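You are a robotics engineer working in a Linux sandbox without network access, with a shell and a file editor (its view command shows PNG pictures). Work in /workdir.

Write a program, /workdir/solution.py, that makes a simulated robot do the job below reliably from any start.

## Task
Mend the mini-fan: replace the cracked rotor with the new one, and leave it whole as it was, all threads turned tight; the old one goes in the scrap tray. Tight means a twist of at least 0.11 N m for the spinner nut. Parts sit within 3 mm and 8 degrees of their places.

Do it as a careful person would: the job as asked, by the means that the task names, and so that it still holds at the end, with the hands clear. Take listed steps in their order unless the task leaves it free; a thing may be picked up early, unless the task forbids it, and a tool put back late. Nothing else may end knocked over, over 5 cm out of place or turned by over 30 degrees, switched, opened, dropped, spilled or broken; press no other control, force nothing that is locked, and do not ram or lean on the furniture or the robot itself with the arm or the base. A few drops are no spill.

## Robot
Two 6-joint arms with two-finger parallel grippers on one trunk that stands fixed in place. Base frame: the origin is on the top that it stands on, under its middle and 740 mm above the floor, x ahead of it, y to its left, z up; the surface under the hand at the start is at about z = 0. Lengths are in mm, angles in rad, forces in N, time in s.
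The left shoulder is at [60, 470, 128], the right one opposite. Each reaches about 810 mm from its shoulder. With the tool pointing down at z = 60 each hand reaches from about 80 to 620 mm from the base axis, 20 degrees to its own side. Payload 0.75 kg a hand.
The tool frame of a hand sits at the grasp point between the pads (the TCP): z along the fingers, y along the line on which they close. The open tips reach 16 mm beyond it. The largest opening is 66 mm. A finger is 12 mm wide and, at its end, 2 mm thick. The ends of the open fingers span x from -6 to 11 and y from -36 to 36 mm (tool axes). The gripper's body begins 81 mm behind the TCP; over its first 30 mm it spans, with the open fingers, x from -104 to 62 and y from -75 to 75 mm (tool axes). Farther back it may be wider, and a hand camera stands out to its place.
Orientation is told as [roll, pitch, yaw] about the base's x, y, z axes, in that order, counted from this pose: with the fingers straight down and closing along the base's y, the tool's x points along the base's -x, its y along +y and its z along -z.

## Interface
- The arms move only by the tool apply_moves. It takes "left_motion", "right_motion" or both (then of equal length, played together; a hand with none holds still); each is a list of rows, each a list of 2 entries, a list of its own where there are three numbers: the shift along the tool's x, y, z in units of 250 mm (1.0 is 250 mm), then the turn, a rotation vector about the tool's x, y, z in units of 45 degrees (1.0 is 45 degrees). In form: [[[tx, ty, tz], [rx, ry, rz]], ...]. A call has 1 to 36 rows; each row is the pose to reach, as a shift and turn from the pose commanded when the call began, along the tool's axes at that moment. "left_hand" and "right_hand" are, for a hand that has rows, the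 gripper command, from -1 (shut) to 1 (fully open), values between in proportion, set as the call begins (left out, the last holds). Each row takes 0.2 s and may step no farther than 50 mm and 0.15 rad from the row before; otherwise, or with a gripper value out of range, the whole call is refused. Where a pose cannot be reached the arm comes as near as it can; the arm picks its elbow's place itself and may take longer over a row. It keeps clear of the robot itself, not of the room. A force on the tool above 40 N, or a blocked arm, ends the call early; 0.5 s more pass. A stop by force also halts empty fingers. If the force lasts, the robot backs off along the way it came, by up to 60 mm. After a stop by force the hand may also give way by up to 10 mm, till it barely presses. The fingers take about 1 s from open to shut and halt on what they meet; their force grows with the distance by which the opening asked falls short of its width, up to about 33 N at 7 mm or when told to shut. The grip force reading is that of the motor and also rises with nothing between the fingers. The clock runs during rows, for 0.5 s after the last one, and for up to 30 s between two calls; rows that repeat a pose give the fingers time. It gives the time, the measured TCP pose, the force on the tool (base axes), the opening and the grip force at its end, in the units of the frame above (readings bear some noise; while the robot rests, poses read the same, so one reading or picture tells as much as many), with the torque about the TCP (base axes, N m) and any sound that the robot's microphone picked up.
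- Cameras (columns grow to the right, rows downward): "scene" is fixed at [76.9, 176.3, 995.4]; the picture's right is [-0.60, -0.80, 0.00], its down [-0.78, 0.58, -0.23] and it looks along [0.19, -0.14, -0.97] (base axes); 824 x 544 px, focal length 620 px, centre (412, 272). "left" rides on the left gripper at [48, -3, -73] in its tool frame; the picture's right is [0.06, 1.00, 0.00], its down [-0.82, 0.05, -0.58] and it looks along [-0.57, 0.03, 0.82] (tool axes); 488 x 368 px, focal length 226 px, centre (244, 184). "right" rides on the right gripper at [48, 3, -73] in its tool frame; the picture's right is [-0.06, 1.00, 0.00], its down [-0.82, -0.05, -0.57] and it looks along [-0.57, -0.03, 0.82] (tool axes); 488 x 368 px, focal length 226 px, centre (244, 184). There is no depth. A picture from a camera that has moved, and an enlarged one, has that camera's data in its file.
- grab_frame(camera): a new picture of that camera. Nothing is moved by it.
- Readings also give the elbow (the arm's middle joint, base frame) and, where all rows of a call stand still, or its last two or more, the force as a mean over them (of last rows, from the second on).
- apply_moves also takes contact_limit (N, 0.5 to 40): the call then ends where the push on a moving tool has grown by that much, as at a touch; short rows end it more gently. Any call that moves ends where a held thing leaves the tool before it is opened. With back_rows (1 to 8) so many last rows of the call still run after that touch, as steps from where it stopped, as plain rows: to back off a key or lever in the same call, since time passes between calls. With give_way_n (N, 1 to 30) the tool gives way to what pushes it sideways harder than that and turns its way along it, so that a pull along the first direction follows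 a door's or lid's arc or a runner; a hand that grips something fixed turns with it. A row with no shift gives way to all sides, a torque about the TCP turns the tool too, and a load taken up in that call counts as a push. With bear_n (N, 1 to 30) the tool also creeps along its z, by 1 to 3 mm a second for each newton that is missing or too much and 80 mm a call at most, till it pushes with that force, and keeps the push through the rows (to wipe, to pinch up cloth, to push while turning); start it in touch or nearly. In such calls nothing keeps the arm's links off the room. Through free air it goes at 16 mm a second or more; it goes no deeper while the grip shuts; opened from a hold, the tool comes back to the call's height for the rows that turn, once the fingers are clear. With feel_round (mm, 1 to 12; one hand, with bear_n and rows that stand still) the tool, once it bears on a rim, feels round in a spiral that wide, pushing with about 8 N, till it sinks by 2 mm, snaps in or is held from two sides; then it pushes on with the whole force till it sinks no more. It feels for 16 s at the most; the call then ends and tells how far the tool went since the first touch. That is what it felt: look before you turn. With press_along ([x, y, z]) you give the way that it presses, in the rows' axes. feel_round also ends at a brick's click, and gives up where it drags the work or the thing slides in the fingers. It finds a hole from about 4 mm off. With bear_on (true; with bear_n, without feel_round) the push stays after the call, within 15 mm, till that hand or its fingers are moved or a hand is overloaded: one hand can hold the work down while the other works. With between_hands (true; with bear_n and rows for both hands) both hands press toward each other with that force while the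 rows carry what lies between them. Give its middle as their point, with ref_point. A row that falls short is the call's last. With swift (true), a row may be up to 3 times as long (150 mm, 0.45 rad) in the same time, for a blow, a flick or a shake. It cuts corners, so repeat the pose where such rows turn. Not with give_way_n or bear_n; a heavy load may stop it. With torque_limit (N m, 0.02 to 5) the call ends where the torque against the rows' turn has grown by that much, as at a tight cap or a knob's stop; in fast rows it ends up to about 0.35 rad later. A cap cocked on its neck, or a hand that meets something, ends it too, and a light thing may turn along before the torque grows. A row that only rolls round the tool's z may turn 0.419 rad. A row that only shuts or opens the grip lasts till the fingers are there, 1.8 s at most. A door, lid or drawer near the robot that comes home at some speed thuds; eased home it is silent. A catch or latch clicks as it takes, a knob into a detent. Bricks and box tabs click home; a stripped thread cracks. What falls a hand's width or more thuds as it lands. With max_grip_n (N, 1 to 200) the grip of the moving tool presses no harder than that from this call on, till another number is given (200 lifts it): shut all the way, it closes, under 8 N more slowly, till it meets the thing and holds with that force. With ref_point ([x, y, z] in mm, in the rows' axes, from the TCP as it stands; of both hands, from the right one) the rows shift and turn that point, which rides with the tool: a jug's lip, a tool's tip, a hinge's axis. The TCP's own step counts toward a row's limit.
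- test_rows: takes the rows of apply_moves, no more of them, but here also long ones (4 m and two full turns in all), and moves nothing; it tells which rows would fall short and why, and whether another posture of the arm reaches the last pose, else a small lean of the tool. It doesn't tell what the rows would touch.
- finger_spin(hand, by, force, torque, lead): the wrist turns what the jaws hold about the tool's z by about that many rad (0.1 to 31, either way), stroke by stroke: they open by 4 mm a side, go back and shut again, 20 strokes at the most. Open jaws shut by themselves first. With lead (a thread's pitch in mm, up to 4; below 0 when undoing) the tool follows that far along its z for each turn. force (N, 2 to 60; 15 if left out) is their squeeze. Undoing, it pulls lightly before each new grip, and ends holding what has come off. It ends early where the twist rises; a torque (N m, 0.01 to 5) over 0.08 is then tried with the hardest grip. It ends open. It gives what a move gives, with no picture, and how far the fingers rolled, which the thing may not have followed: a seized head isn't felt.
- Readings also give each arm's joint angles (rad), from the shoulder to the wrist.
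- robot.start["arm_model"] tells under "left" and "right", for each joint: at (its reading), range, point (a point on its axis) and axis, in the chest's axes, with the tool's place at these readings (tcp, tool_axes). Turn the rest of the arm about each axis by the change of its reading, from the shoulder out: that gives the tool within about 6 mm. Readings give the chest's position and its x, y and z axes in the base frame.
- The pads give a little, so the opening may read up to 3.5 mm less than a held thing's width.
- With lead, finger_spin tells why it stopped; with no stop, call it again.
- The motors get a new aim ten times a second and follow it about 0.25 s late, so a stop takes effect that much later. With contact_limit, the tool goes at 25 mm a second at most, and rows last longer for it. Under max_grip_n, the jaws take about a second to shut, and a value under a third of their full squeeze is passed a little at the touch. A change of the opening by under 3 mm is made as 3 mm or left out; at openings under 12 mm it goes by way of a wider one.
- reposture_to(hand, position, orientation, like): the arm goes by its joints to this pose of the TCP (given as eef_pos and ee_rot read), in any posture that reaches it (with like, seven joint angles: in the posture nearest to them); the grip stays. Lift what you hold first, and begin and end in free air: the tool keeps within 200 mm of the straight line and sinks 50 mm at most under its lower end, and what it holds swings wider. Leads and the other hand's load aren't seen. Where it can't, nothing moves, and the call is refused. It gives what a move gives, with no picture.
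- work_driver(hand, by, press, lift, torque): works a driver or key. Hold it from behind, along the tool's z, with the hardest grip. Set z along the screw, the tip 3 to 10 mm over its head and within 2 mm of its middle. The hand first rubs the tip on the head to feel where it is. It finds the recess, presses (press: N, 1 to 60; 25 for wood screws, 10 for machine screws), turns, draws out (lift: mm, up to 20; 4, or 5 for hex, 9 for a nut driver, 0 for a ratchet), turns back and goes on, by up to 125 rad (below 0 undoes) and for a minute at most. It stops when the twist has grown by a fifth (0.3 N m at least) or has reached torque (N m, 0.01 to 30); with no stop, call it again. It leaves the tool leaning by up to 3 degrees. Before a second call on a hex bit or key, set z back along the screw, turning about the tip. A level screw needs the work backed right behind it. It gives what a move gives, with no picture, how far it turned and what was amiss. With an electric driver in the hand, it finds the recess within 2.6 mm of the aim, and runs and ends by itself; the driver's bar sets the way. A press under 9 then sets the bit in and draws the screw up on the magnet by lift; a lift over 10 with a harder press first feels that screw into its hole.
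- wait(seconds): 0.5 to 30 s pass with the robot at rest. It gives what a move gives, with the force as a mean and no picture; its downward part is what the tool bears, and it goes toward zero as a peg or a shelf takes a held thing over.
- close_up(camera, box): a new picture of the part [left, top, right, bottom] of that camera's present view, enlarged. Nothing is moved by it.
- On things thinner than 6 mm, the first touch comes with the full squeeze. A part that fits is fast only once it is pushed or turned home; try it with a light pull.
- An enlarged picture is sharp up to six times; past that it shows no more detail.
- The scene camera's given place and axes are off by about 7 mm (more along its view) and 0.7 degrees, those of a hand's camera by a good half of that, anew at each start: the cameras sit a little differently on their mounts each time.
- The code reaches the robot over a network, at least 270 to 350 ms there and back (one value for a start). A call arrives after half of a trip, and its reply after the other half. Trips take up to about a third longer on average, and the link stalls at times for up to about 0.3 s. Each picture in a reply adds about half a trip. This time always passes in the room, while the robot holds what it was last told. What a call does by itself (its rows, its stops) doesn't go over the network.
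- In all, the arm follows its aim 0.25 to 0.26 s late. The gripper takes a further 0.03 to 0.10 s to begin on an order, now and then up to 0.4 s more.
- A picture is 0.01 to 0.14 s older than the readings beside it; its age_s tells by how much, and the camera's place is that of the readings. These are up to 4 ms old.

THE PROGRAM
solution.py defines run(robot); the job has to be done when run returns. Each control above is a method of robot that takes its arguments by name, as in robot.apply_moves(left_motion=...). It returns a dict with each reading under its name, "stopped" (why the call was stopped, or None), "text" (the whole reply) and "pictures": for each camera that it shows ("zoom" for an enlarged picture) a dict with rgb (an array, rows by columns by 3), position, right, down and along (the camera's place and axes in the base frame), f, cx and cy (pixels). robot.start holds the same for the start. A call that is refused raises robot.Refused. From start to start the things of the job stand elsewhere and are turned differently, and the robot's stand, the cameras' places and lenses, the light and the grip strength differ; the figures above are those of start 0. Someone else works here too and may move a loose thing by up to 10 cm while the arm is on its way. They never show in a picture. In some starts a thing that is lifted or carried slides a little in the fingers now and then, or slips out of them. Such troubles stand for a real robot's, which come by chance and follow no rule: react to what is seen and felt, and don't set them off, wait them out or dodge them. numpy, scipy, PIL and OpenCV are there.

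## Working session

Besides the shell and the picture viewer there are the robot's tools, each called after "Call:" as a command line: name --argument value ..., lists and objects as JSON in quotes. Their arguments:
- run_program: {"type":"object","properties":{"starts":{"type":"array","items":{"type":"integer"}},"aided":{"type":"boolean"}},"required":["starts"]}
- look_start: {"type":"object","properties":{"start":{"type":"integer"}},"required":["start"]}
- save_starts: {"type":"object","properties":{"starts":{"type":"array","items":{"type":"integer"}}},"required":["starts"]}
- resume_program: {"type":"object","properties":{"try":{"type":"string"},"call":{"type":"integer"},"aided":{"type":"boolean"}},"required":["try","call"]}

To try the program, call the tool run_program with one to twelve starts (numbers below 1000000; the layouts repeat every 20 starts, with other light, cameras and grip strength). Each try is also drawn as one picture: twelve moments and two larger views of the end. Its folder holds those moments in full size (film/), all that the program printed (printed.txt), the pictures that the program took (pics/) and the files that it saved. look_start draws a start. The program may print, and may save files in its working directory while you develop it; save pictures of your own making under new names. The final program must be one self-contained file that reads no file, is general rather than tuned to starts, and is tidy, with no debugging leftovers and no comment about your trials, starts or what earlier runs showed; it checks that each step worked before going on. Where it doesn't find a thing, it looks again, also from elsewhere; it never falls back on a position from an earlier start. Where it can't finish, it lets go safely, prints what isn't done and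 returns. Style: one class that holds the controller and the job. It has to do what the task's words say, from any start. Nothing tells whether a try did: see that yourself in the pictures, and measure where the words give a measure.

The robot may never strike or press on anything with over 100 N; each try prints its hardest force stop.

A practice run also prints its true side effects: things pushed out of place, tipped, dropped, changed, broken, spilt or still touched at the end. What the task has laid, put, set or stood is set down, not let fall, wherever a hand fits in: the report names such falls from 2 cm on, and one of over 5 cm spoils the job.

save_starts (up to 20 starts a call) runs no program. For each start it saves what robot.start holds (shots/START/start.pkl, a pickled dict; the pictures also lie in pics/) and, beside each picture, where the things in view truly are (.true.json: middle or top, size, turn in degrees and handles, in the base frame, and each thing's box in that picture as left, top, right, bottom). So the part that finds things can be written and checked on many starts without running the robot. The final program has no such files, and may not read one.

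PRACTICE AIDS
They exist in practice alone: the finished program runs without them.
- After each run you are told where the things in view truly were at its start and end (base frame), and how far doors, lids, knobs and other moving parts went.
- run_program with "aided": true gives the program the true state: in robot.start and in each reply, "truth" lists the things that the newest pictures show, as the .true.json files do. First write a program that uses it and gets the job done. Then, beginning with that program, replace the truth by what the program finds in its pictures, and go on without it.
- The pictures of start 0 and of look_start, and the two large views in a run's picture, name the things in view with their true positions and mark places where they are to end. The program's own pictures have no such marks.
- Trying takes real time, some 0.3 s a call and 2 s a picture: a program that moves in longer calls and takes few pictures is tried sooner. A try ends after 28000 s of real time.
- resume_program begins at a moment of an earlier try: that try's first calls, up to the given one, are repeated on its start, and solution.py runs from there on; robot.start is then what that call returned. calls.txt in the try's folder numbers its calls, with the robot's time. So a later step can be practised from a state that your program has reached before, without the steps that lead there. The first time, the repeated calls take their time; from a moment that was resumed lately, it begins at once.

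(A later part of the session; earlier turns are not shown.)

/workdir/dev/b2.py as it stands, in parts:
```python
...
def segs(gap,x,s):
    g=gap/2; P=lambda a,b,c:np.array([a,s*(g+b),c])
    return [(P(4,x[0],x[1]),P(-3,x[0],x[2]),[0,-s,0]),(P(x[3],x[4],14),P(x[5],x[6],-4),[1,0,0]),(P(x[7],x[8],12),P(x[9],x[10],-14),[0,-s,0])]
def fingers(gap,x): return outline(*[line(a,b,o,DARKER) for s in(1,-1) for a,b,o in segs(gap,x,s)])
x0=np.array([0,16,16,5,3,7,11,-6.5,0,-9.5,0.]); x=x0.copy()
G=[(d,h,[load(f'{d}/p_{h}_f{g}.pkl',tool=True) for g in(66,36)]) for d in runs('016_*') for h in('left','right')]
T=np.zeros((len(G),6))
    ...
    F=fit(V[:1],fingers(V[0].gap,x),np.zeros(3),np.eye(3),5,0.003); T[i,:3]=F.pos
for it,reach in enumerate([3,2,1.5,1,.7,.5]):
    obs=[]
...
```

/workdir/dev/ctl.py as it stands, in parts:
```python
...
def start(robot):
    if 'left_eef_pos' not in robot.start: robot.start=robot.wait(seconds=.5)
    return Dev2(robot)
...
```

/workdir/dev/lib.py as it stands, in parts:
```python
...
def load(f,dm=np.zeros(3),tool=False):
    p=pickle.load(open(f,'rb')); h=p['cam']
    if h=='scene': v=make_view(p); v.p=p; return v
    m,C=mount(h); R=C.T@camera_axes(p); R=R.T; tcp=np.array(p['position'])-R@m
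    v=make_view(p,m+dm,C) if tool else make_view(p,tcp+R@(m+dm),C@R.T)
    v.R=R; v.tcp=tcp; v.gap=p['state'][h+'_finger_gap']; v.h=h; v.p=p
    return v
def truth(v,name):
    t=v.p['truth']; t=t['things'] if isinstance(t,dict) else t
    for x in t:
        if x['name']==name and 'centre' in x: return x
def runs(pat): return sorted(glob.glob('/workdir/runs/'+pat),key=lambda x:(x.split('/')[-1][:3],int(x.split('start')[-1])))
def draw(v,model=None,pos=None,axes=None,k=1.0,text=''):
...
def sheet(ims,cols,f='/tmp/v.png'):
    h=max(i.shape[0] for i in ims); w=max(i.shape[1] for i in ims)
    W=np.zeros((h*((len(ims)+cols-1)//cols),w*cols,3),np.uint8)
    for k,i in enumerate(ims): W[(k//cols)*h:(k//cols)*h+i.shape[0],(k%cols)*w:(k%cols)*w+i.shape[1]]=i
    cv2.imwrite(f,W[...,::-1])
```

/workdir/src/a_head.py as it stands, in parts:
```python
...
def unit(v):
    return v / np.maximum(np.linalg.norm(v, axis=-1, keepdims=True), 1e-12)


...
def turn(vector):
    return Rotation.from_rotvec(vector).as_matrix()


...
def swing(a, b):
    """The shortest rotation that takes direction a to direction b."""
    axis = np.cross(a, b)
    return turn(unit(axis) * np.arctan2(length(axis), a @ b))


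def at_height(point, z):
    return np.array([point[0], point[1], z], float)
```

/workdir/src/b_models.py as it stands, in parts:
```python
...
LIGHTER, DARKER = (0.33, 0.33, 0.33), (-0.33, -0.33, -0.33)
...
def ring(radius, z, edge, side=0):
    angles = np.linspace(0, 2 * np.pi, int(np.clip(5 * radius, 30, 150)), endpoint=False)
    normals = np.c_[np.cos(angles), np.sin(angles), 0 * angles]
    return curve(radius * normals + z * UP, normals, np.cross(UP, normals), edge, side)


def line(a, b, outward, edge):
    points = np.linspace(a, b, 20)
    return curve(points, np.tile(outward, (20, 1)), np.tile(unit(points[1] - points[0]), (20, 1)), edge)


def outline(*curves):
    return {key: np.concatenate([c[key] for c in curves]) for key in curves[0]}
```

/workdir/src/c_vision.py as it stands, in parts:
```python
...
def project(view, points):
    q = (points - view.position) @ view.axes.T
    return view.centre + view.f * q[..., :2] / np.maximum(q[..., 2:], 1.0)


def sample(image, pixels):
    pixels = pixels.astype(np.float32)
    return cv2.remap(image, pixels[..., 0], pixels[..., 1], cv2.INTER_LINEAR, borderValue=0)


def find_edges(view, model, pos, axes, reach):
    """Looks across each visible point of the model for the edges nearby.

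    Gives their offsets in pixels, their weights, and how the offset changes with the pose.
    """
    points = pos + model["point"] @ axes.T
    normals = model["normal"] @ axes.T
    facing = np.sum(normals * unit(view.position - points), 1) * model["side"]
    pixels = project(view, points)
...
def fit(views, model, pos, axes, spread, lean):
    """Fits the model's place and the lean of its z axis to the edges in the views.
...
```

```bash
cd /workdir && sed -i 's/x0=np.array(\[0,16,16,5,3,7,11,-6.5,0,-9.5,0.\])/x0=np.array([-.1,16,16,8.5,3.1,12.3,10.4,-3,.3,-12.5,2.9])/; s/P(4,x\[0\],x\[1\]),P(-3,x\[0\],x\[2\])/P(6.5,x[0],x[1]),P(0,x[0],x[2])/; s/\[3,2,1.5,1,.7,.5\]/[1,.7,.5]/' dev/b2.py && cat >> dev/b2.py <<'E'
ims=[]
for i in range(0,24,2):
    d,h,V=G[i+(i//2)%2]; v=V[(i//4)%2]; t=T[i+(i//2)%2]; R=turn(t[3:])
    ims.append(draw(v,fingers(v.gap,x),t[:3]+(R-np.eye(3))@-v.position,R,.7))
sheet(ims,4)
for d,h,V in G:
    F=[fit(W,fingers(W[0].gap,x),np.zeros(3),np.eye(3),6,0.003) for W in(V[:1],V[1:])]; print(d[-7:],h,F[0].pos,round(F[0].score,2),F[1].pos,round(F[1].score,2))
m=pickle.load(open('shots/3/start.pkl','rb'))['arm_model']['left']; A=np.array(m['tool_axes']); print(A@(np.array(m['point'][6])-m['tcp']),A@m['axis'][6])
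E
python3 dev/b2.py | grep -v '^.......\s\(left\|right\) \[[^]]*\] \['
```

```text
[ -0.11  15.89  16.     8.71   2.56  12.24  10.59  -2.95   0.24 -12.5    2.92] 0.19923984379571877
[ -0.1   15.91  16.03   8.67   2.73  12.21  10.77  -2.97   0.26 -12.52   2.94] 0.14357310485298652
[ -0.1   17.01  17.13   9.84   3.36  13.47  11.1   -2.36   0.37 -11.97   3.07] 0.12079294152999309
[-1.01  0.15 -1.19] [3.24 2.96 3.76] [0.31 0.22 0.3 ]
_start0 left [-1.97  3.02 -2.98] 0.98 [-1.92  2.94 -3.06] 1.0
_start0 right [ 0.62  3.2  -1.26] 0.9 [ 0.66  3.17 -1.38] 0.9
_start1 left [ 1.86 -3.33 -2.92] 0.97 [ 1.78 -3.34 -2.73] 1.0
_start1 right [-3.32  7.44 -2.98] 1.0 [-3.37  7.41 -3.01] 0.89
_start2 left [ 5.31 -0.41 -5.05] 0.99 [ 5.3  -0.47 -4.99] 0.98
_start2 right [ 1.54  0.97 -0.21] 0.87 [ 1.55  0.91 -0.16] 0.79
_start4 left [-2.88 -1.55  0.17] 0.97 [-2.87 -1.48  0.18] 0.94
_start4 right [-0.62  5.15 -0.91] 0.9 [-0.63  5.15 -0.84] 0.86
_start5 left [ 2.05 -2.99 -7.58] 0.98 [ 2.11 -3.01 -7.69] 0.99
_start5 right [-6.97 -3.17  4.93] 0.96 [-6.9  -3.21  4.8 ] 0.98
_start6 left [ 0.49 -2.58  0.99] 0.98 [ 0.43 -2.49  0.99] 0.88
_start6 right [-1.89 -4.44  2.08] 0.88 [-1.93 -4.35  2.25] 0.93
_start7 left [ 1.84 -1.15 -1.5 ] 0.98 [ 1.82 -1.08 -1.45] 0.96
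_start7 right [ 0.35  3.68 -1.83] 0.89 [ 0.24  3.78 -1.9 ] 0.98
_start9 left [-6.01 -3.55 -3.01] 0.88 [-6.09 -3.48 -2.81] 0.87
_start9 right [ 0.55  2.27 -7.19] 0.98 [ 0.44  2.25 -7.  ] 0.9
start11 left [  4.31  -1.17 -10.45] 0.99 [  4.33  -1.18 -10.5 ] 0.98
start11 right [-5.25  2.46  1.5 ] 0.99 [-5.22  2.45  1.44] 0.97
start16 left [-5.36 -5.13 -0.85] 0.89 [-5.38 -5.05 -0.79] 0.89
start16 right [-0.69  1.61  1.89] 0.93 [-0.7   1.63  1.92] 0.97
start18 left [-5.83  4.19  6.44] 0.97 [-5.76  4.15  6.31] 0.97
start18 right [-1.91 -0.13 -0.48] 1.0 [-1.86 -0.18 -0.56] 0.95
start19 left [-4.6  -2.53 -1.31] 1.0 [-4.62 -2.57 -1.22] 1.0
start19 right [2.67 0.21 2.32] 0.99 [2.54 0.24 2.77] 0.95
[  0.01  -0.   -95.  ] [-0.  0. -1.]
```

View /tmp/v.png

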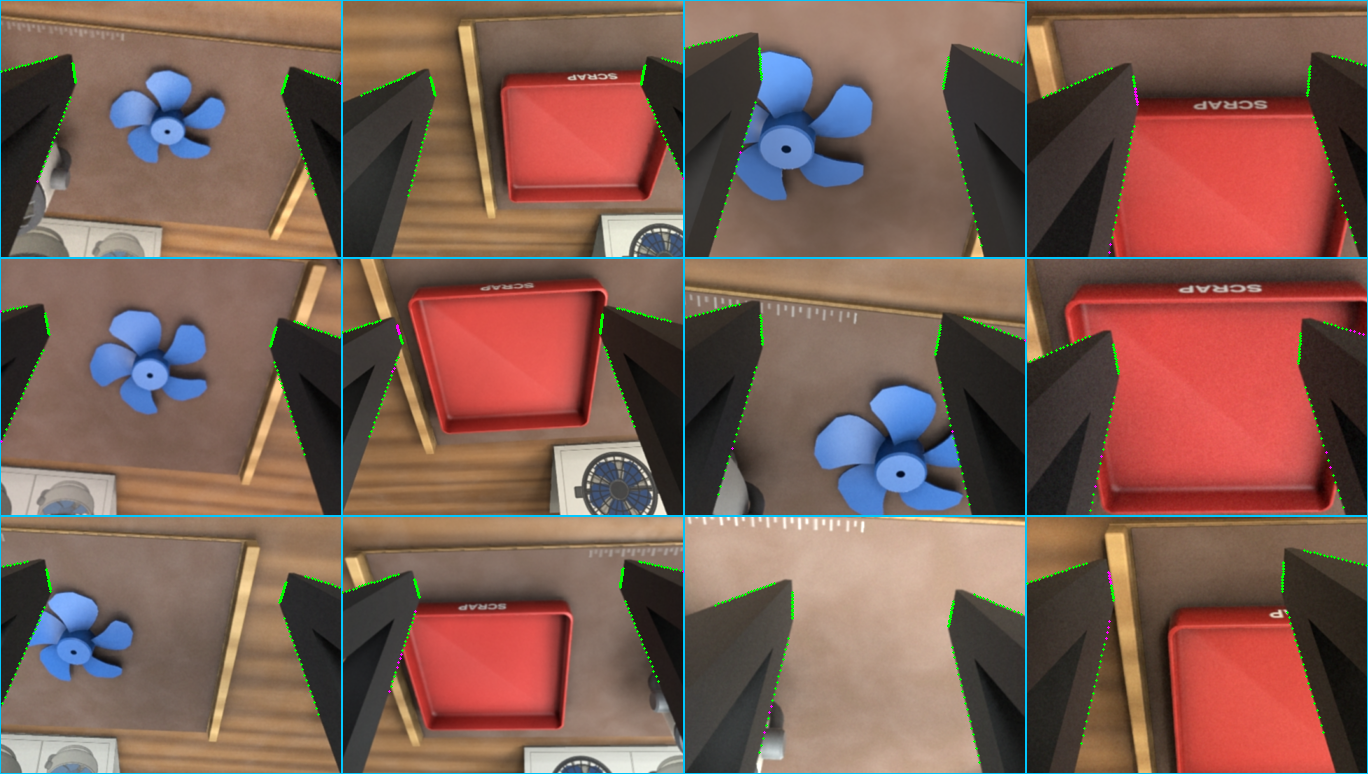

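```bash
cd /workdir && cat >> src/b_models.py <<'E'

def finger_outline(gap):
    """The end, upper and lower edge of each finger as the hand's camera sees them, in tool axes."""
    edges = [((5.5, -0.1, 16), (-1, -0.1, 16), (0, -1, 0)),
             ((8.84, 3.36, 12.9), (12.47, 11.1, -5.1), (1, 0, 0)),
             ((-3.36, 0.37, 10.9), (-12.97, 3.07, -15.1), (0, -1, 0))]
    out = np.array([0, gap / 2, 0])
    return outline(*[line((a + out) * m, (b + out) * m, np.multiply(n, m), DARKER)
                     for m in ((1, 1, 1), (1, -1, 1)) for a, b, n in edges])


def finger_blocks(gap):
    """Convex blocks that cover the fingers and their carriers, in tool axes."""
    finger = [(8.5, -0.2, 16), (8.5, 2.2, 16), (-1.8, -0.2, 16), (19.5, 25, -37), (-29.5, 7.5, -60), (-10, 40, -60)]
    carrier = [(20, 22, -36), (20, 70, -36), (-25, 10, -55), (-25, 70, -55), (20, 70, -55)]
    return [(np.array(block) + [0, gap / 2, 0]) * (1, side, 1) for block in (finger, carrier) for side in (1, -1)]

E
python3 - <<'E'
s=open('/workdir/src/c_vision.py').read()
s=s.replace('''def find_edges(''','''def hide(view, points):
    cv2.fillConvexPoly(view.free, cv2.convexHull(np.round(project(view, points)).astype(np.int32)), 0)


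def find_edges(''',1)
open('/workdir/src/c_vision.py','w').write(s)
E
cat >> dev/lib.py <<'E'
import functools,os
@functools.lru_cache(None)
def shift(d,h):
    f=f'{d}/p_{h}_f66.pkl'
    if not os.path.exists(f): f=f'/workdir/runs/003_start3/p_c.pkl' if h=='left' else '/workdir/runs/007_start3/p_side_h0.pkl'
    v=load(f,tool=True); F=fit([v],finger_outline(v.gap),np.zeros(3),np.eye(3),6,0.003); return -F.pos
def L(d,tag,tool=False):
    if not d.startswith('/'): d='/workdir/runs/'+d
    f=f'{d}/p_{tag}.pkl'; h=pickle.load(open(f,'rb'))['cam']
    if h=='scene': return load(f)
    v=load(f,shift(d,h),tool)
    for b in finger_blocks(v.gap): hide(v,b if tool else v.tcp+b@v.R.T)
    return v
E
cat > dev/b3.py <<'E'
exec(open('/workdir/dev/lib.py').read())
print(shift('/workdir/runs/010_start3','left'),shift('/workdir/runs/010_start3','right'))
V=[L('016_start18','g1'),L('016_start5','g1'),L('016_start11','tray0'),L('015_start3','heldrot'),L('014_start3','heldcol'),L('014_start3','heldnutz'),L('014_start3','heldcolz'),L('009_start3','top1')]
sheet([draw(v,k=.9) for v in V],4)
E
python3 dev/b3.py
```

```text
[-0.92 -1.34  7.22] [ 6.58  0.76 -6.24]
```

View /tmp/v.png

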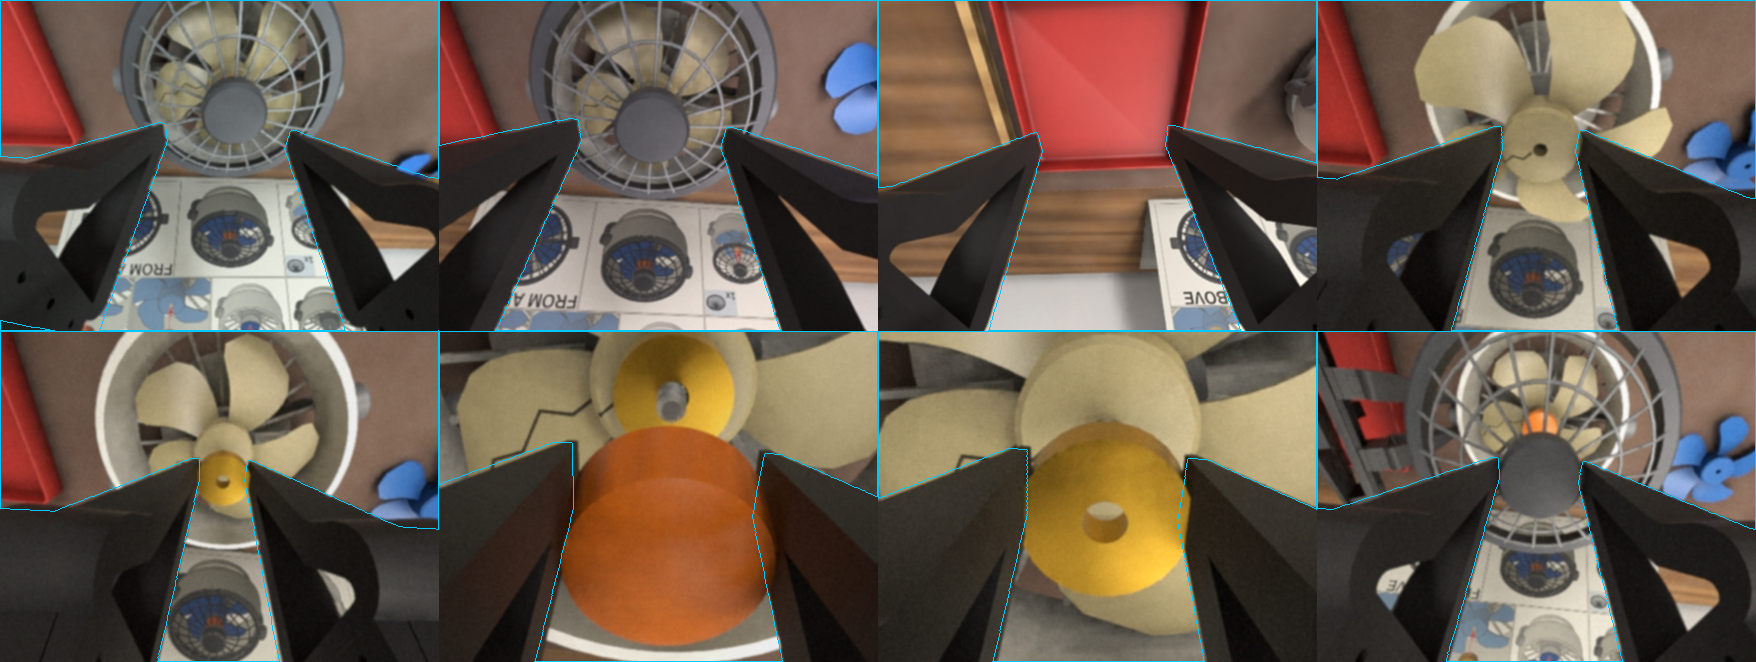

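```bash
cd /workdir && python3 - <<'E'
s=open('/workdir/src/c_vision.py').read()
s=s.replace('''    cv2.fillConvexPoly(view.free, cv2.convexHull(np.round(project(view, points)).astype(np.int32)), 0)
''','''    hull = cv2.convexHull(np.round(project(view, points)).astype(np.int32))
    cv2.fillConvexPoly(view.free, hull, 0)
    cv2.polylines(view.free, [hull], True, 0, 3)
''',1)
open('/workdir/src/c_vision.py','w').write(s)
E
cat >> dev/lib.py <<'E'
def heat(items,rs,zs):
    """items: (view,pos,axis). returns maps [near,far,all] x [edge,wire]"""
    a=np.linspace(0,2*np.pi,120,endpoint=False); n=np.c_[np.cos(a),np.sin(a),0*a]
    H=np.zeros((3,2,len(zs),len(rs))); C=np.zeros((3,len(zs),len(rs)))
    for v,pos,axis in items:
        R=swing(UP,axis); N=n@R.T; lum=v.rgb.mean()+15
        for iz,z in enumerate(zs):
            P=pos+z*axis+rs[:,None,None]*N[None]; uv=project(v,P); t=unit(project(v,P+.1*np.cross(axis,N))-uv); ac=np.stack([t[...,1],-t[...,0]],-1)
            ok=sample(v.free,uv)>0; f=np.sum(N*unit(v.position-P),-1)
            g=np.sqrt(((sample(v.rgb,uv+ac*.7)-sample(v.rgb,uv-ac*.7))**2).mean(-1))/lum
            w=max(1,round(.9*v.f/np.linalg.norm(pos-v.position)+.5)); wr=(2*sample(v.rgb,uv)-sample(v.rgb,uv+ac*w)-sample(v.rgb,uv-ac*w)).mean(-1)/lum
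            for k,m in enumerate((ok&(f>.05),ok&(f<-.05),ok)):
                H[k,0,iz]+=(np.tanh(g/.15)*m).sum(1); H[k,1,iz]+=(np.tanh(wr/.3)*m).sum(1); C[k,iz]+=m.sum(1)
    return H/(C[:,None]+1)
def showheat(H,rs,zs,f='/tmp/v.png',which=((0,0),(1,0),(2,0),(2,1))):
    import matplotlib; matplotlib.use('Agg'); import matplotlib.pyplot as plt
    fig,ax=plt.subplots(2,2,figsize=(17,9))
    for a,(k,j) in zip(ax.ravel(),which):
        a.imshow(H[k,j],origin='lower',extent=[rs[0],rs[-1],zs[0],zs[-1]],aspect='auto',cmap='turbo'); a.set_title(['near','far','all'][k]+' '+['edge','wire'][j]); a.minorticks_on()
    plt.tight_layout(); plt.savefig(f,dpi=90)
E
cat > dev/b4.py <<'E'
exec(open('/workdir/dev/lib.py').read())
COOL=(-.5,0,.5)
M=outline(ring(18,0,ANY),ring(20,-2,COOL,FAR),ring(77,-30,COOL),ring(69,-30,LIGHTER[:0]+DARKER))
M=outline(ring(18,0,ANY),ring(20,-2,COOL,FAR),ring(77,-30,COOL),ring(38,-13,WIRE),ring(57,-19,WIRE))
items=[];ims=[]
for d in runs('016_*'):
    V=[L(d,'g1'),L(d,'g1z')]; p=at_height(truth(V[0],'fan guard')['centre'],131)
    F=fit(V,M,p,np.eye(3),7,.06); F=fit(V,M,F.pos,swing(UP,F.axis),2,.03); print(d[-7:],V[0].h,F.pos-p,np.degrees(F.axis[:2]),round(F.score,2))
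    items+=[(v,F.pos,F.axis) for v in V]; ims.append(draw(V[0],M,F.pos,F.axis,.9))
sheet(ims,4)
E
python3 dev/b4.py; python3 -c "import matplotlib"
```

```text
_start0 left [ 1.01  2.95 -1.29] [ 1.41 -0.96] 0.49
_start1 left [ 1.09  2.49 -1.35] [3.19 0.15] 0.48
_start2 left [-1.57  2.11  3.64] [4.61 2.25] 0.49
_start4 right [-2.48  3.47 -0.19] [ 1.48 -1.38] 0.48
_start5 left [ 1.7  -0.22  0.86] [ 0.07 -1.07] 0.56
_start6 right [-1.48 -4.77 -1.35] [4.22 0.11] 0.47
_start7 left [ 3.39  2.21 -1.05] [ 0.05 -1.77] 0.53
_start9 right [-1.79  1.3   3.98] [3.09 0.95] 0.42
start11 right [-0.22  4.45  0.36] [-0.51 -0.31] 0.51
start16 right [-1.61  5.91  2.31] [ 1.   -1.71] 0.52
start18 left [-2.79  2.73 -0.06] [4.92 1.47] 0.49
start19 left [-6.24 -6.87  1.86] [2.07 3.41] 0.49Traceback (most recent call last):
  File "<string>", line 1, in <module>
    import matplotlib
ModuleNotFoundError: No module named 'matplotlib'
```

View /tmp/v.png

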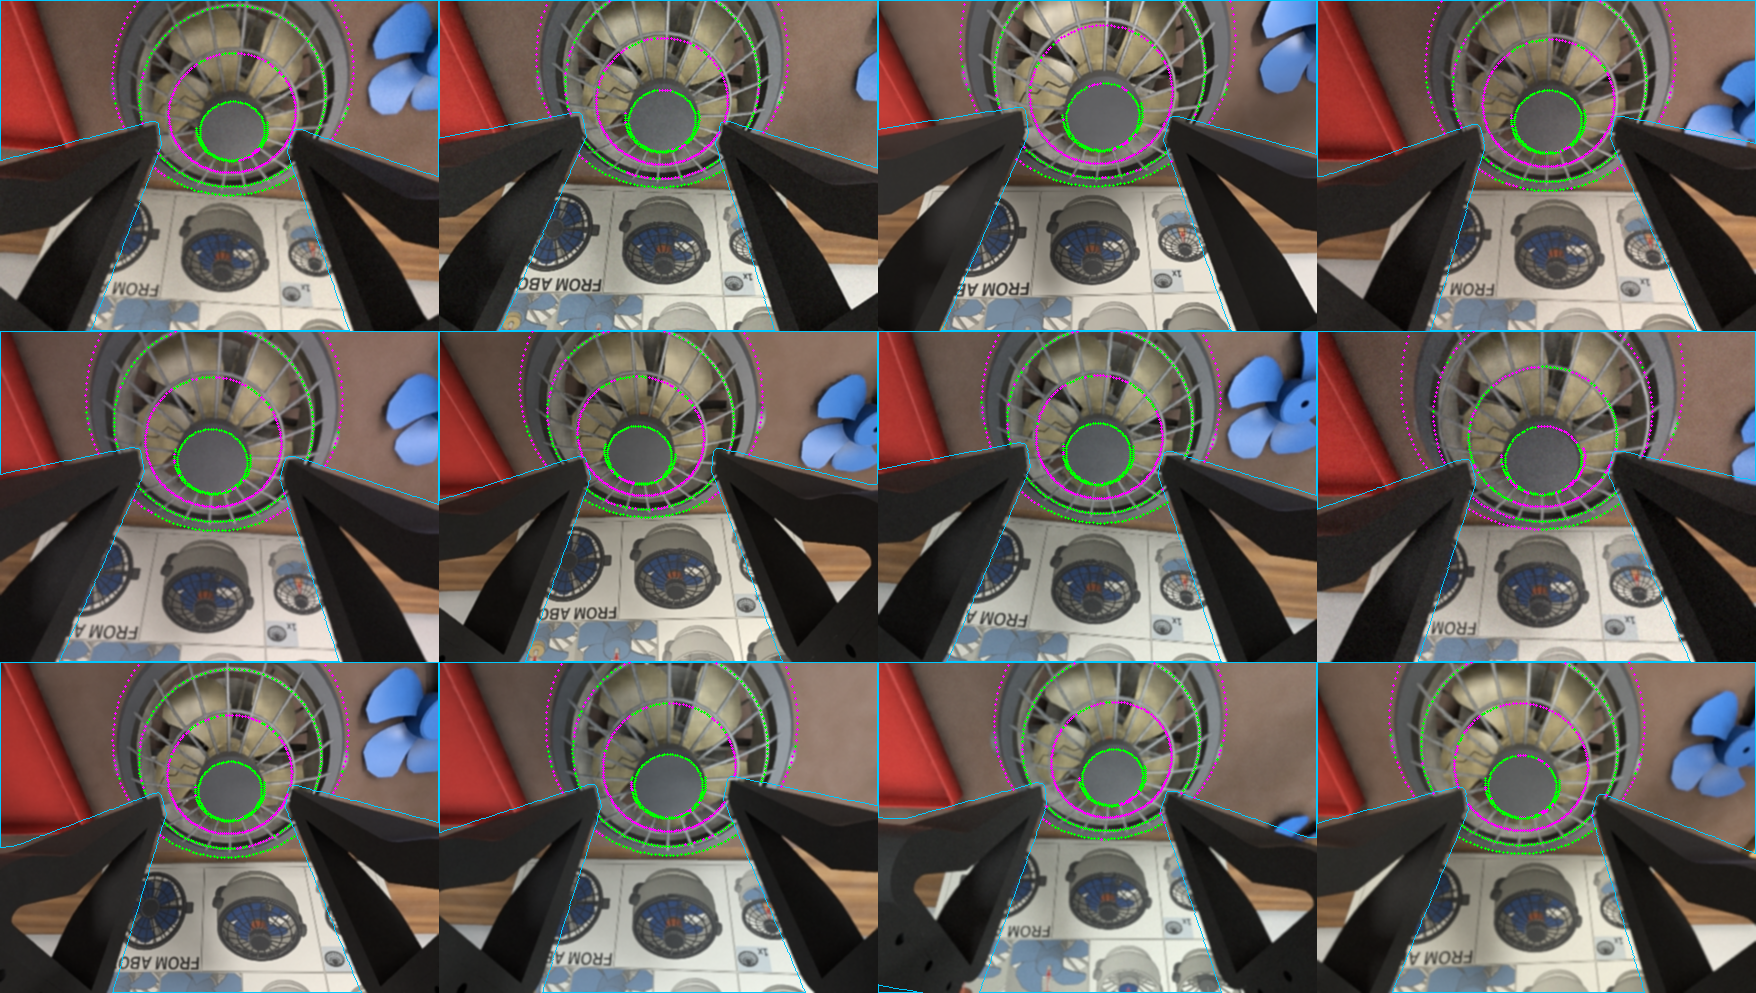

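```bash
cd /workdir && cat >> dev/lib.py <<'E'
def showheat(H,rs,zs,f='/tmp/v.png',which=((0,0),(1,0),(2,0),(2,1))):
    ims=[]
    for k,j in which:
        a=H[k,j][::-1]; a=(np.clip(a/a.max(),0,1)*255).astype(np.uint8); W,Ht=800,400
        im=cv2.applyColorMap(cv2.resize(a,(W,Ht),interpolation=cv2.INTER_LINEAR),cv2.COLORMAP_TURBO)[...,::-1].copy()
        for r in rs:
            if abs(r/5-round(r/5))<1e-6: x=int((r-rs[0]+.5*(rs[1]-rs[0]))/(rs[-1]-rs[0]+rs[1]-rs[0])*W); cv2.line(im,(x,Ht-8),(x,Ht),(255,255,255)); cv2.putText(im,f'{r:.0f}',(x-8,Ht-10),0,.4,(255,255,255))
        for z in zs:
            if abs(z/5-round(z/5))<1e-6: y=Ht-int((z-zs[0]+.5*(zs[1]-zs[0]))/(zs[-1]-zs[0]+zs[1]-zs[0])*Ht); cv2.line(im,(0,y),(8,y),(255,255,255)); cv2.putText(im,f'{z:.0f}',(10,y+4),0,.4,(255,255,255))
        cv2.putText(im,['near','far','all'][k]+' '+['edge','wire'][j],(60,14),0,.5,(255,255,255)); ims.append(im)
    sheet(ims,2,f)
def build(spec): return outline(*[ring(*s) for s in spec])
def bundle(groups,spec,fixed,reaches=(3,2,1.5,1,.7,.5,.5),prior=3.):
    """groups: list of [views,pos,axis]; fixed: set of (ring index,0/1)"""
    spec=[list(s) for s in spec]; K=len(spec); s0=np.array([s[:2] for s in spec],float).ravel()
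    for reach in reaches:
        M=build(spec); own=np.concatenate([np.full(len(ring(*s)['side']),i) for i,s in enumerate(spec)])
        A=[];Y=[];W=[];O=[]; n=2*K+5*len(groups)
        for gi,(V,pos,axis) in enumerate(groups):
            R=swing(UP,axis)
            for v in V:
                e=find_edges(v,M,pos,R,reach)
                if not e: continue
                J=np.zeros((len(e.index),n)); J[:,2*K+5*gi:2*K+5*gi+3]=e.slope[:,:3]; J[:,2*K+5*gi+3:2*K+5*gi+5]=e.slope[:,3:]@R[:,:2]
                i=np.arange(len(e.index)); J[i,2*own[e.index]]=np.sum(e.slope[:,:3]*(M['normal'][e.index]@R.T),1); J[i,2*own[e.index]+1]=e.slope[:,:3]@axis
                A.append(J);Y.append(e.offset);W.append(e.weight);O.append(own[e.index])
        A,Y,W,O=np.vstack(A),np.vstack(Y),np.vstack(W),np.concatenate(O); x=np.zeros(n)
        pr=np.r_[np.full(2*K,1/prior**2),np.full(n-2*K,1e-3)]
        for a,b in fixed: pr[2*a+b]=1e8
        cur=np.r_[np.array([s[:2] for s in spec]).ravel()-s0,np.zeros(n-2*K)]
        for tol in np.geomspace(max(2,reach*3),1.5,12):
            m=Y-(A@x)[:,None]; t=W/(1+(m/tol*2)**2)**2; k=t.argmax(1); i=np.arange(len(k)); t=t[i,k]; y=np.where(W[i,k]>0,Y[i,k],0)
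            H=A.T@(A*t[:,None])+np.diag(pr); x=np.linalg.solve(H,A.T@(t*y)-pr*cur)
        for j,s in enumerate(spec): s[0]+=x[2*j]; s[1]+=x[2*j+1]
        for gi,g in enumerate(groups):
            d=x[2*K+5*gi:][:5]; R=swing(UP,g[2]); g[1]=g[1]+d[:3]; g[2]=turn(R[:,:2]@d[3:])@g[2]
    sd=np.sqrt(np.diag(np.linalg.inv(H)))
    for j,s in enumerate(spec): print(f'ring({s[0]:.2f}, {s[1]:.2f}, {s[2:]})  sd {sd[2*j]:.2f} {sd[2*j+1]:.2f} inl {((np.abs(m[i,k])<1.1)&(t>0))[O==j].mean():.2f} n {(O==j).sum()}')
    return spec
E
cat > dev/b4.py <<'E'
exec(open('/workdir/dev/lib.py').read())
COOL=(-.5,0,.5)
spec=[(18,0,ANY),(20,-2,COOL,FAR),(76,-32,COOL),(36.5,-13,WIRE),(57,-19,WIRE)]
G=[]
sets=[(d,t) for d in runs('016_*') for t in(('g1','g1z'),('g0',))]+[('003_start3',('a','az')),('003_start3',('b','bz')),('003_start3',('c','cz')),('009_start3',('top0',)),('009_start3',('top1',)),('010_start3',('park0',)),('010_start3',('park1',))]
for d,t in sets:
    V=[L(d,x) for x in t]; tr=truth(V[0],'fan guard'); p=at_height(tr['centre'],tr['foot_top_z'][1]); M=build(spec)
    F=fit(V,M,p,np.eye(3),7,.06); F=fit(V,M,F.pos,swing(UP,F.axis),2,.03); G.append([V,F.pos,F.axis])
spec=bundle(G,spec,{(0,1),(1,0)})
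for g in G: F=fit(g[0],build(spec),g[1],swing(UP,g[2]),3,.04); g[1:]=F.pos,F.axis
spec=bundle(G,spec,{(0,1),(1,0)},(1,.7,.5))
pickle.dump(G,open('/tmp/G.pkl','wb'))
rs=np.arange(15,82,.25); zs=np.arange(-45,2,.5)
showheat(heat([(v,g[1],g[2]) for g in G for v in g[0]],rs,zs),rs,zs)
E
time python3 dev/b4.py
```

```text
ring(18.05, 0.00, [1])  sd 0.03 0.00 inl 0.93 n 4016
ring(20.00, -1.98, [(-0.5, 0, 0.5), -1])  sd 0.00 0.07 inl 0.84 n 2573
ring(76.98, -32.67, [(-0.5, 0, 0.5)])  sd 0.14 0.21 inl 0.87 n 3510
ring(40.10, -14.52, [2])  sd 0.05 0.08 inl 0.58 n 6045
ring(58.19, -21.56, [2])  sd 0.08 0.12 inl 0.78 n 4740
ring(18.05, 0.00, [1])  sd 0.03 0.00 inl 0.93 n 4016
ring(20.00, -1.98, [(-0.5, 0, 0.5), -1])  sd 0.00 0.07 inl 0.84 n 2573
ring(77.00, -32.70, [(-0.5, 0, 0.5)])  sd 0.14 0.21 inl 0.87 n 3510
ring(40.10, -14.53, [2])  sd 0.05 0.08 inl 0.58 n 6045
ring(58.20, -21.57, [2])  sd 0.08 0.12 inl 0.78 n 4739
real	0m44.214s
user	0m54.493s
sys	0m0.735s
```

View /tmp/v.png

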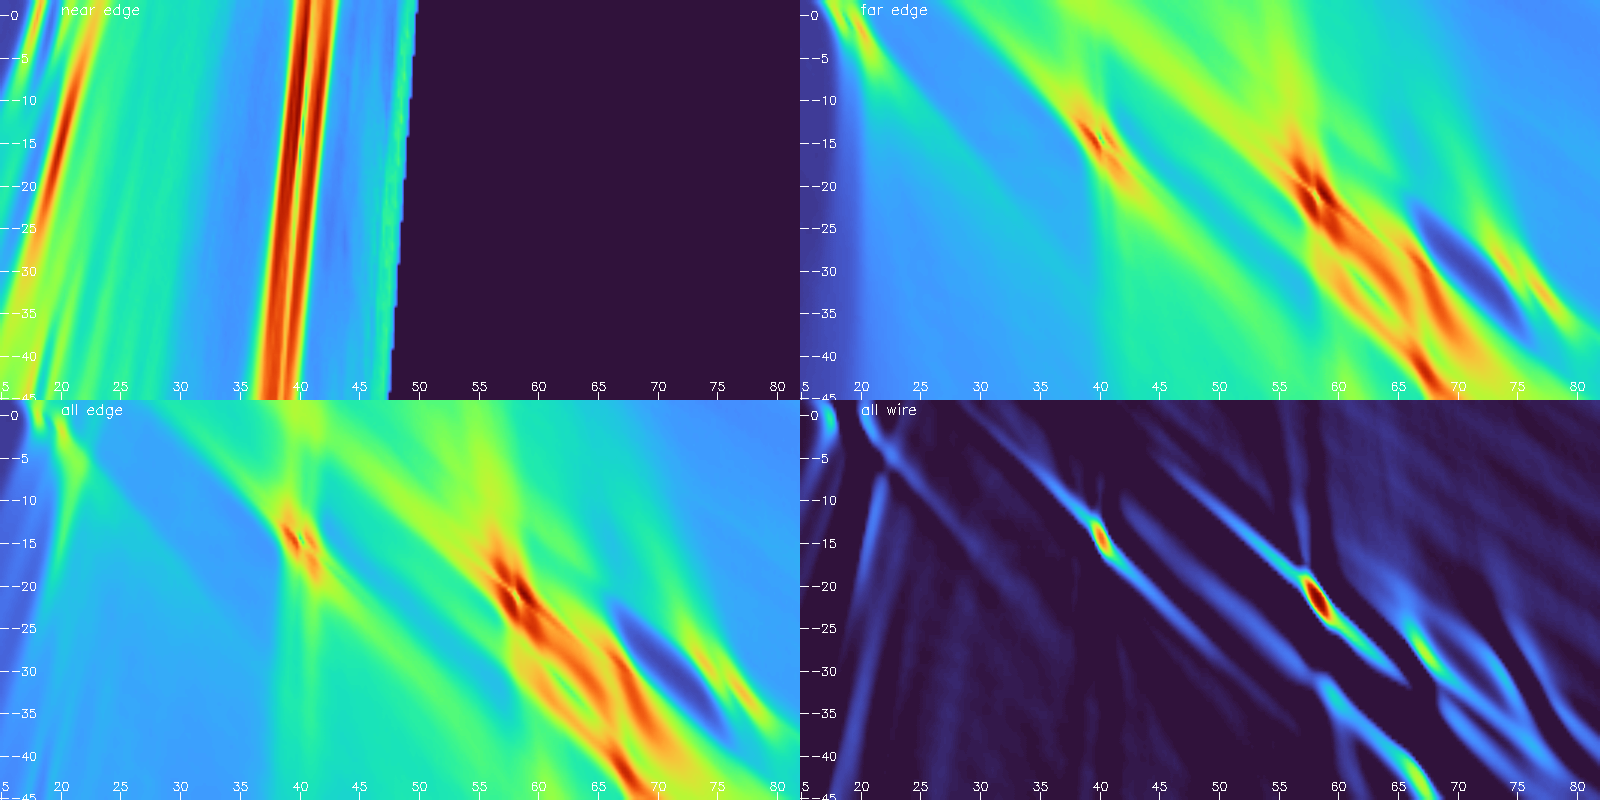

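```bash
cd /workdir && cat > dev/b5.py <<'E'
exec(open('/workdir/dev/lib.py').read())
def go(name,spec,sets,fixed,thing,dz=0,rs=None,zs=None,sp=7,lean=.07):
    G=[];ims=[]
    for d,t in sets:
        V=[L(d,x) for x in t]; tr=truth(V[0],thing); p=at_height(tr['centre'],tr['foot_top_z'][1]+dz); M=build(spec)
        F=fit(V,M,p,np.eye(3),sp,lean); F=fit(V,M,F.pos,swing(UP,F.axis),2,.03); G.append([V,F.pos,F.axis,p])
    print(name); spec=bundle(G,spec,fixed,(1.5,1,.7,.5,.4),1.)
    for g,(d,t) in zip(G,sets):
        F=fit(g[0],build(spec),g[3],np.eye(3),sp,lean); print('  ',d[-7:],t,g[1]-g[3],np.degrees(g[2][:2]),'refit',F.pos-g[1],np.degrees(F.axis-g[2])[:2],round(F.score,2))
        ims.append(draw(g[0][-1],build(spec),g[1],g[2],.8))
    if rs is not None: showheat(heat([(v,g[1],g[2]) for g in G for v in g[0]],rs,zs),rs,zs,f'/tmp/h_{name}.png')
    return ims
if __name__=='__main__':
    ims=[]
    ims+=go('rim',[(77,-1,LIGHTER),(72,0,DARKER)],[('010_start3',('nut0',)),('010_start3',('nut1',)),('014_start3',('heldnut',)),('014_start3',('col0',)),('014_start3',('heldcol',)),('014_start3',('rot0',)),('015_start3',('heldrot',)),('015_start3',('sh0',))],{(0,0),(1,1)},'mini-fan',-10,np.arange(60,82,.1),np.arange(-15,6,.25))[:4]
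    ims+=go('nut',[(15,-3,ORANGE,FAR),(15,-3,LIGHTER,NEAR),(15,-17,ORANGE,NEAR)],[('010_start3',('nut1z',)),('014_start3',('heldnutz',)),('014_start3',('parknut',))],{(0,0),(1,0),(2,0),(2,1)},'spinner nut')
    ims+=go('collar',[(13,0,GOLD),(13,-8,GOLD,NEAR),(3.3,0,ANY)],[('014_start3',('col0z',)),('014_start3',('heldcolz',)),('014_start3',('parkcol',))],{(0,0),(0,1)},'brass collar')
    ims+=go('hub',[(17.7,0,ANY),(19,-1.5,ANY),(3.3,0,DARKER)],[(d,('new1z',)) for d in runs('016_*') if not d.endswith('t1')],{(1,0),(0,1)},'new rotor',0,np.arange(2,23,.1),np.arange(-26,3,.25))[::2]
    sheet(ims,4)
E
python3 dev/b5.py
```

```text
rimTraceback (most recent call last):
  File "/workdir/dev/b5.py", line 15, in <module>
    ims+=go('rim',[(77,-1,LIGHTER),(72,0,DARKER)],[('010_start3',('nut0',)),('010_start3',('nut1',)),('014_start3',('heldnut',)),('014_start3',('col0',)),('014_start3',('heldcol',)),('014_start3',('rot0',)),('015_start3',('heldrot',)),('015_start3',('sh0',))],{(0,0),(1,1)},'mini-fan',-10,np.arange(60,82,.1),np.arange(-15,6,.25))[:4]
         ~~^^^^^^^^^^^^^^^^^^^^^^^^^^^^^^^^^^^^^^^^^^^^^^^^^^^^^^^^^^^^^^^^^^^^^^^^^^^^^^^^^^^^^^^^^^^^^^^^^^^^^^^^^^^^^^^^^^^^^^^^^^^^^^^^^^^^^^^^^^^^^^^^^^^^^^^^^^^^^^^^^^^^^^^^^^^^^^^^^^^^^^^^^^^^^^^^^^^^^^^^^^^^^^^^^^^^^^^^^^^^^^^^^^^^^^^^^^^^^^^^^^^^^^^^^^^^^^^^^^^^^^^^^^^^^^^^^^^^^^^^^^^^^^^^^^^^^^^^^^^^^^^^^^^^^^^^^^^^^^^
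  File "/workdir/dev/b5.py", line 7, in go
    print(name); spec=bundle(G,spec,fixed,(1.5,1,.7,.5,.4),1.)
                      ~~~~~~^^^^^^^^^^^^^^^^^^^^^^^^^^^^^^^^^^
  File "<string>", line 86, in bundle
ValueError: too many values to unpack (expected 3)
```

View /tmp/v.png

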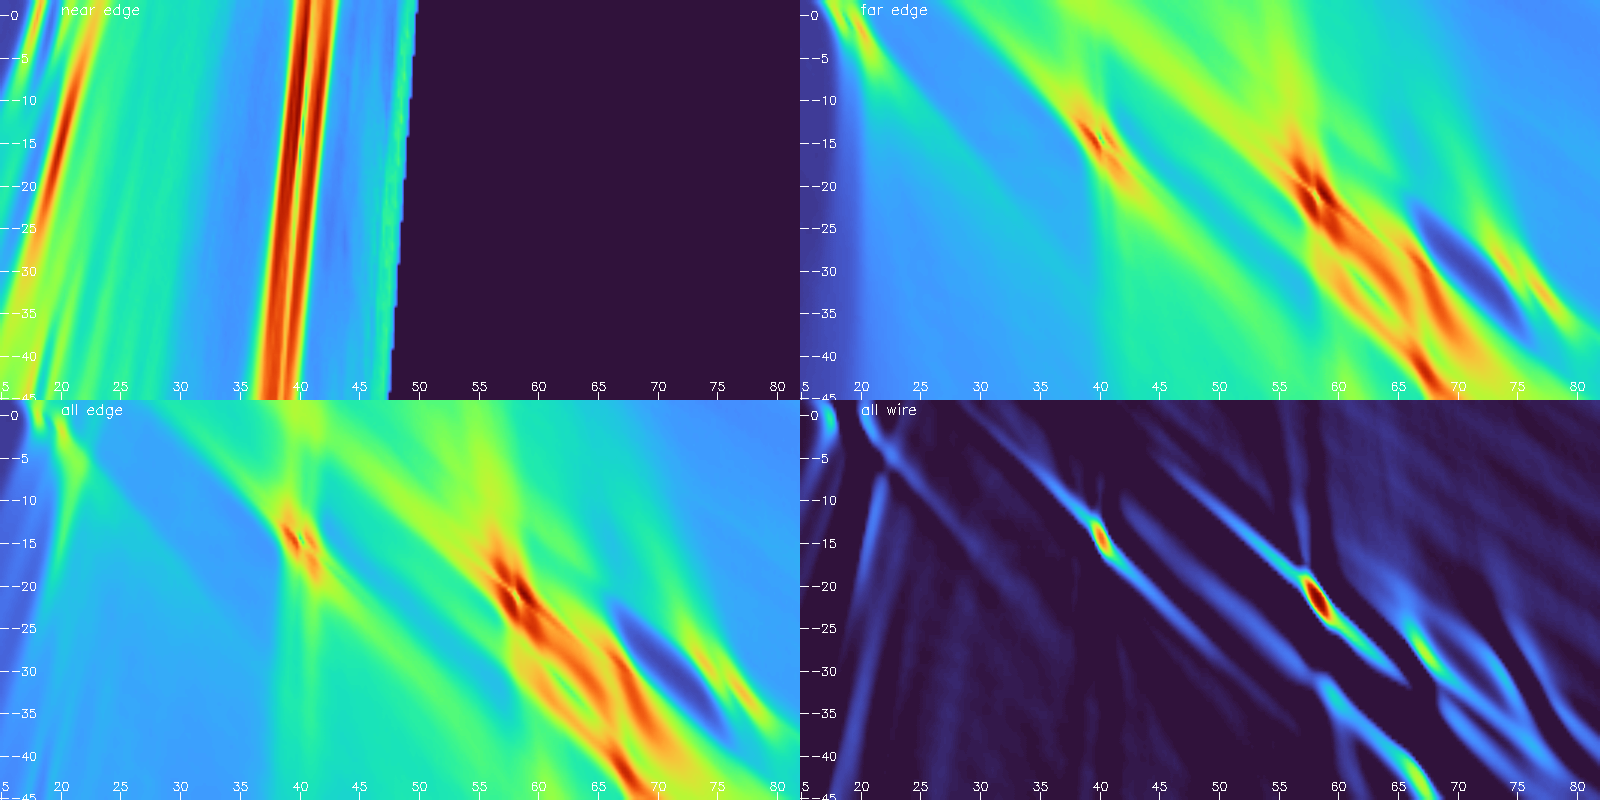

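```bash
cd /workdir && sed -i 's/for gi,(V,pos,axis) in enumerate(groups):/for gi,(V,pos,axis,*_) in enumerate(groups):/' dev/lib.py && python3 dev/b5.py 2>&1 | cut -c1-200
```

```text
<string>:71: RuntimeWarning: invalid value encountered in divide
<string>:71: RuntimeWarning: invalid value encountered in cast
rim
ring(77.00, -0.12, [(0.33, 0.33, 0.33)])  sd 0.00 0.20 inl 0.93 n 694
ring(72.04, -0.00, [(-0.33, -0.33, -0.33)])  sd 0.10 0.00 inl 0.93 n 734
   _start3 ('nut0',) [  8.43  -2.78 -13.01] [-4.44 -2.08] refit [0.06 0.05 0.06] [0.14 0.09] 0.98
   _start3 ('nut1',) [  6.47  -3.22 -12.98] [-4.55 -2.01] refit [0.06 0.02 0.03] [0.09 0.03] 0.98
   _start3 ('heldnut',) [  7.11  -3.09 -12.97] [-4.57 -2.18] refit [0.09 0.06 0.04] [0.13 0.11] 0.98
   _start3 ('col0',) [  5.9   -3.46 -12.89] [-4.48 -2.06] refit [0.06 0.03 0.03] [0.07 0.06] 0.97
   _start3 ('heldcol',) [  5.95  -3.5  -13.01] [-4.45 -2.07] refit [0.04 0.03 0.02] [0.06 0.05] 0.97
   _start3 ('rot0',) [  5.57  -3.36 -12.91] [-4.41 -2.08] refit [0.07 0.04 0.03] [0.08 0.06] 0.99
   _start3 ('heldrot',) [  6.71  -3.17 -12.97] [-4.65 -1.94] refit [0.11 0.08 0.05] [0.2  0.16] 0.54
   _start3 ('sh0',) [  5.71  -3.62 -12.94] [-4.51 -2.05] refit [0.06 0.04 0.04] [0.08 0.05] 0.99
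nut
ring(15.00, -1.92, [(0.7, -0.35, -0.35), -1])  sd 0.00 0.31 inl 0.97 n 119
ring(15.00, -2.62, [(0.33, 0.33, 0.33), 1])  sd 0.00 0.43 inl 0.95 n 77
ring(15.00, -17.00, [(0.7, -0.35, -0.35), 1])  sd 0.00 0.00 inl 0.83 n 82
   _start3 ('nut1z',) [  6.84  -3.84 -15.1 ] [-2.5 -2.1] refit [-0.02  0.01  0.07] [0.11 0.16] 0.99
   _start3 ('heldnutz',) [  5.39  -4.5  -15.45] [3.25 0.4 ] refit [-0.02  0.    0.03] [0.06 0.03] 0.79
   _start3 ('parknut',) [  8.53  -2.4  -12.79] [-2.47 -1.23] refit [-0.03 -0.    0.08] [ 0.13 -0.  ] 1.0
collar
ring(13.00, -0.00, [(0.25, 0.45, -0.7)])  sd 0.00 0.00 inl 0.98 n 177
ring(12.92, -7.86, [(0.25, 0.45, -0.7), 1])  sd 0.12 0.49 inl 0.80 n 69
ring(3.33, 0.05, [1])  sd 0.03 0.10 inl 0.73 n 90
   _start3 ('col0z',) [  6.15  -3.2  -10.34] [-3.81 -1.87] refit [-0.02 -0.    0.06] [0.12 0.04] 0.88
   _start3 ('heldcolz',) [  3.72  -4.3  -10.53] [-3.77 -1.21] refit [-0.03  0.    0.06] [0.16 0.12] 0.79
   _start3 ('parkcol',) [ 7.79 -0.69 -8.23] [-4.05 -1.55] refit [-0.01  0.    0.04] [0.12 0.09] 0.96
hub
ring(17.49, 0.00, [1])  sd 0.01 0.00 inl 0.92 n 957
ring(19.00, -1.57, [1])  sd 0.00 0.04 inl 0.78 n 1045
ring(3.30, -0.03, [(-0.33, -0.33, -0.33)])  sd 0.01 0.04 inl 1.00 n 330
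   _start0 ('new1z',) [ 0.95  6.39 -0.82] [ 0.36 -1.07] refit [-0.01 -0.    0.02] [0.01 0.01] 0.85
   _start2 ('new1z',) [-1.34 -3.82  1.85] [2.15 2.16] refit [ 0. -0. -0.] [-0.03 -0.02] 0.85
   _start4 ('new1z',) [-5.4  -6.66  0.92] [0.57 4.17] refit [-0. -0.  0.] [-0.01 -0.04] 0.93
   _start5 ('new1z',) [5.35 1.35 0.6 ] [-0.68 -1.18] refit [-0.    0.    0.01] [0.01 0.03] 0.83
   _start6 ('new1z',) [-2.68  5.8   0.42] [2.38 0.25] refit [-0. -0.  0.] [-0.03  0.02] 0.89
   _start7 ('new1z',) [ 5.92  3.27 -0.08] [-0.18 -1.77] refit [-0.01 -0.    0.02] [0.05 0.02] 0.85
   _start9 ('new1z',) [-4.15 -4.18  0.41] [-0.18  1.14] refit [-0.   -0.    0.01] [ 0.02 -0.04] 0.86
   start11 ('new1z',) [ 0.99 -1.64  0.05] [1.29 0.84] refit [-0. -0.  0.] [-0.   -0.02] 0.87
   start16 ('new1z',) [1.35 0.09 0.7 ] [1.52 0.67] refit [ 0.  0. -0.] [-0.03 -0.02] 0.86
   start18 ('new1z',) [  0.33  -4.96 -12.36] [10.65  3.33] refit [ 0.03  0.01 -0.05] [-0.15 -0.12] 0.89
   start19 ('new1z',) [-0.73 -7.2   0.88] [-0.76  3.18] refit [-0.01 -0.    0.01] [-0.01 -0.05] 0.83
```

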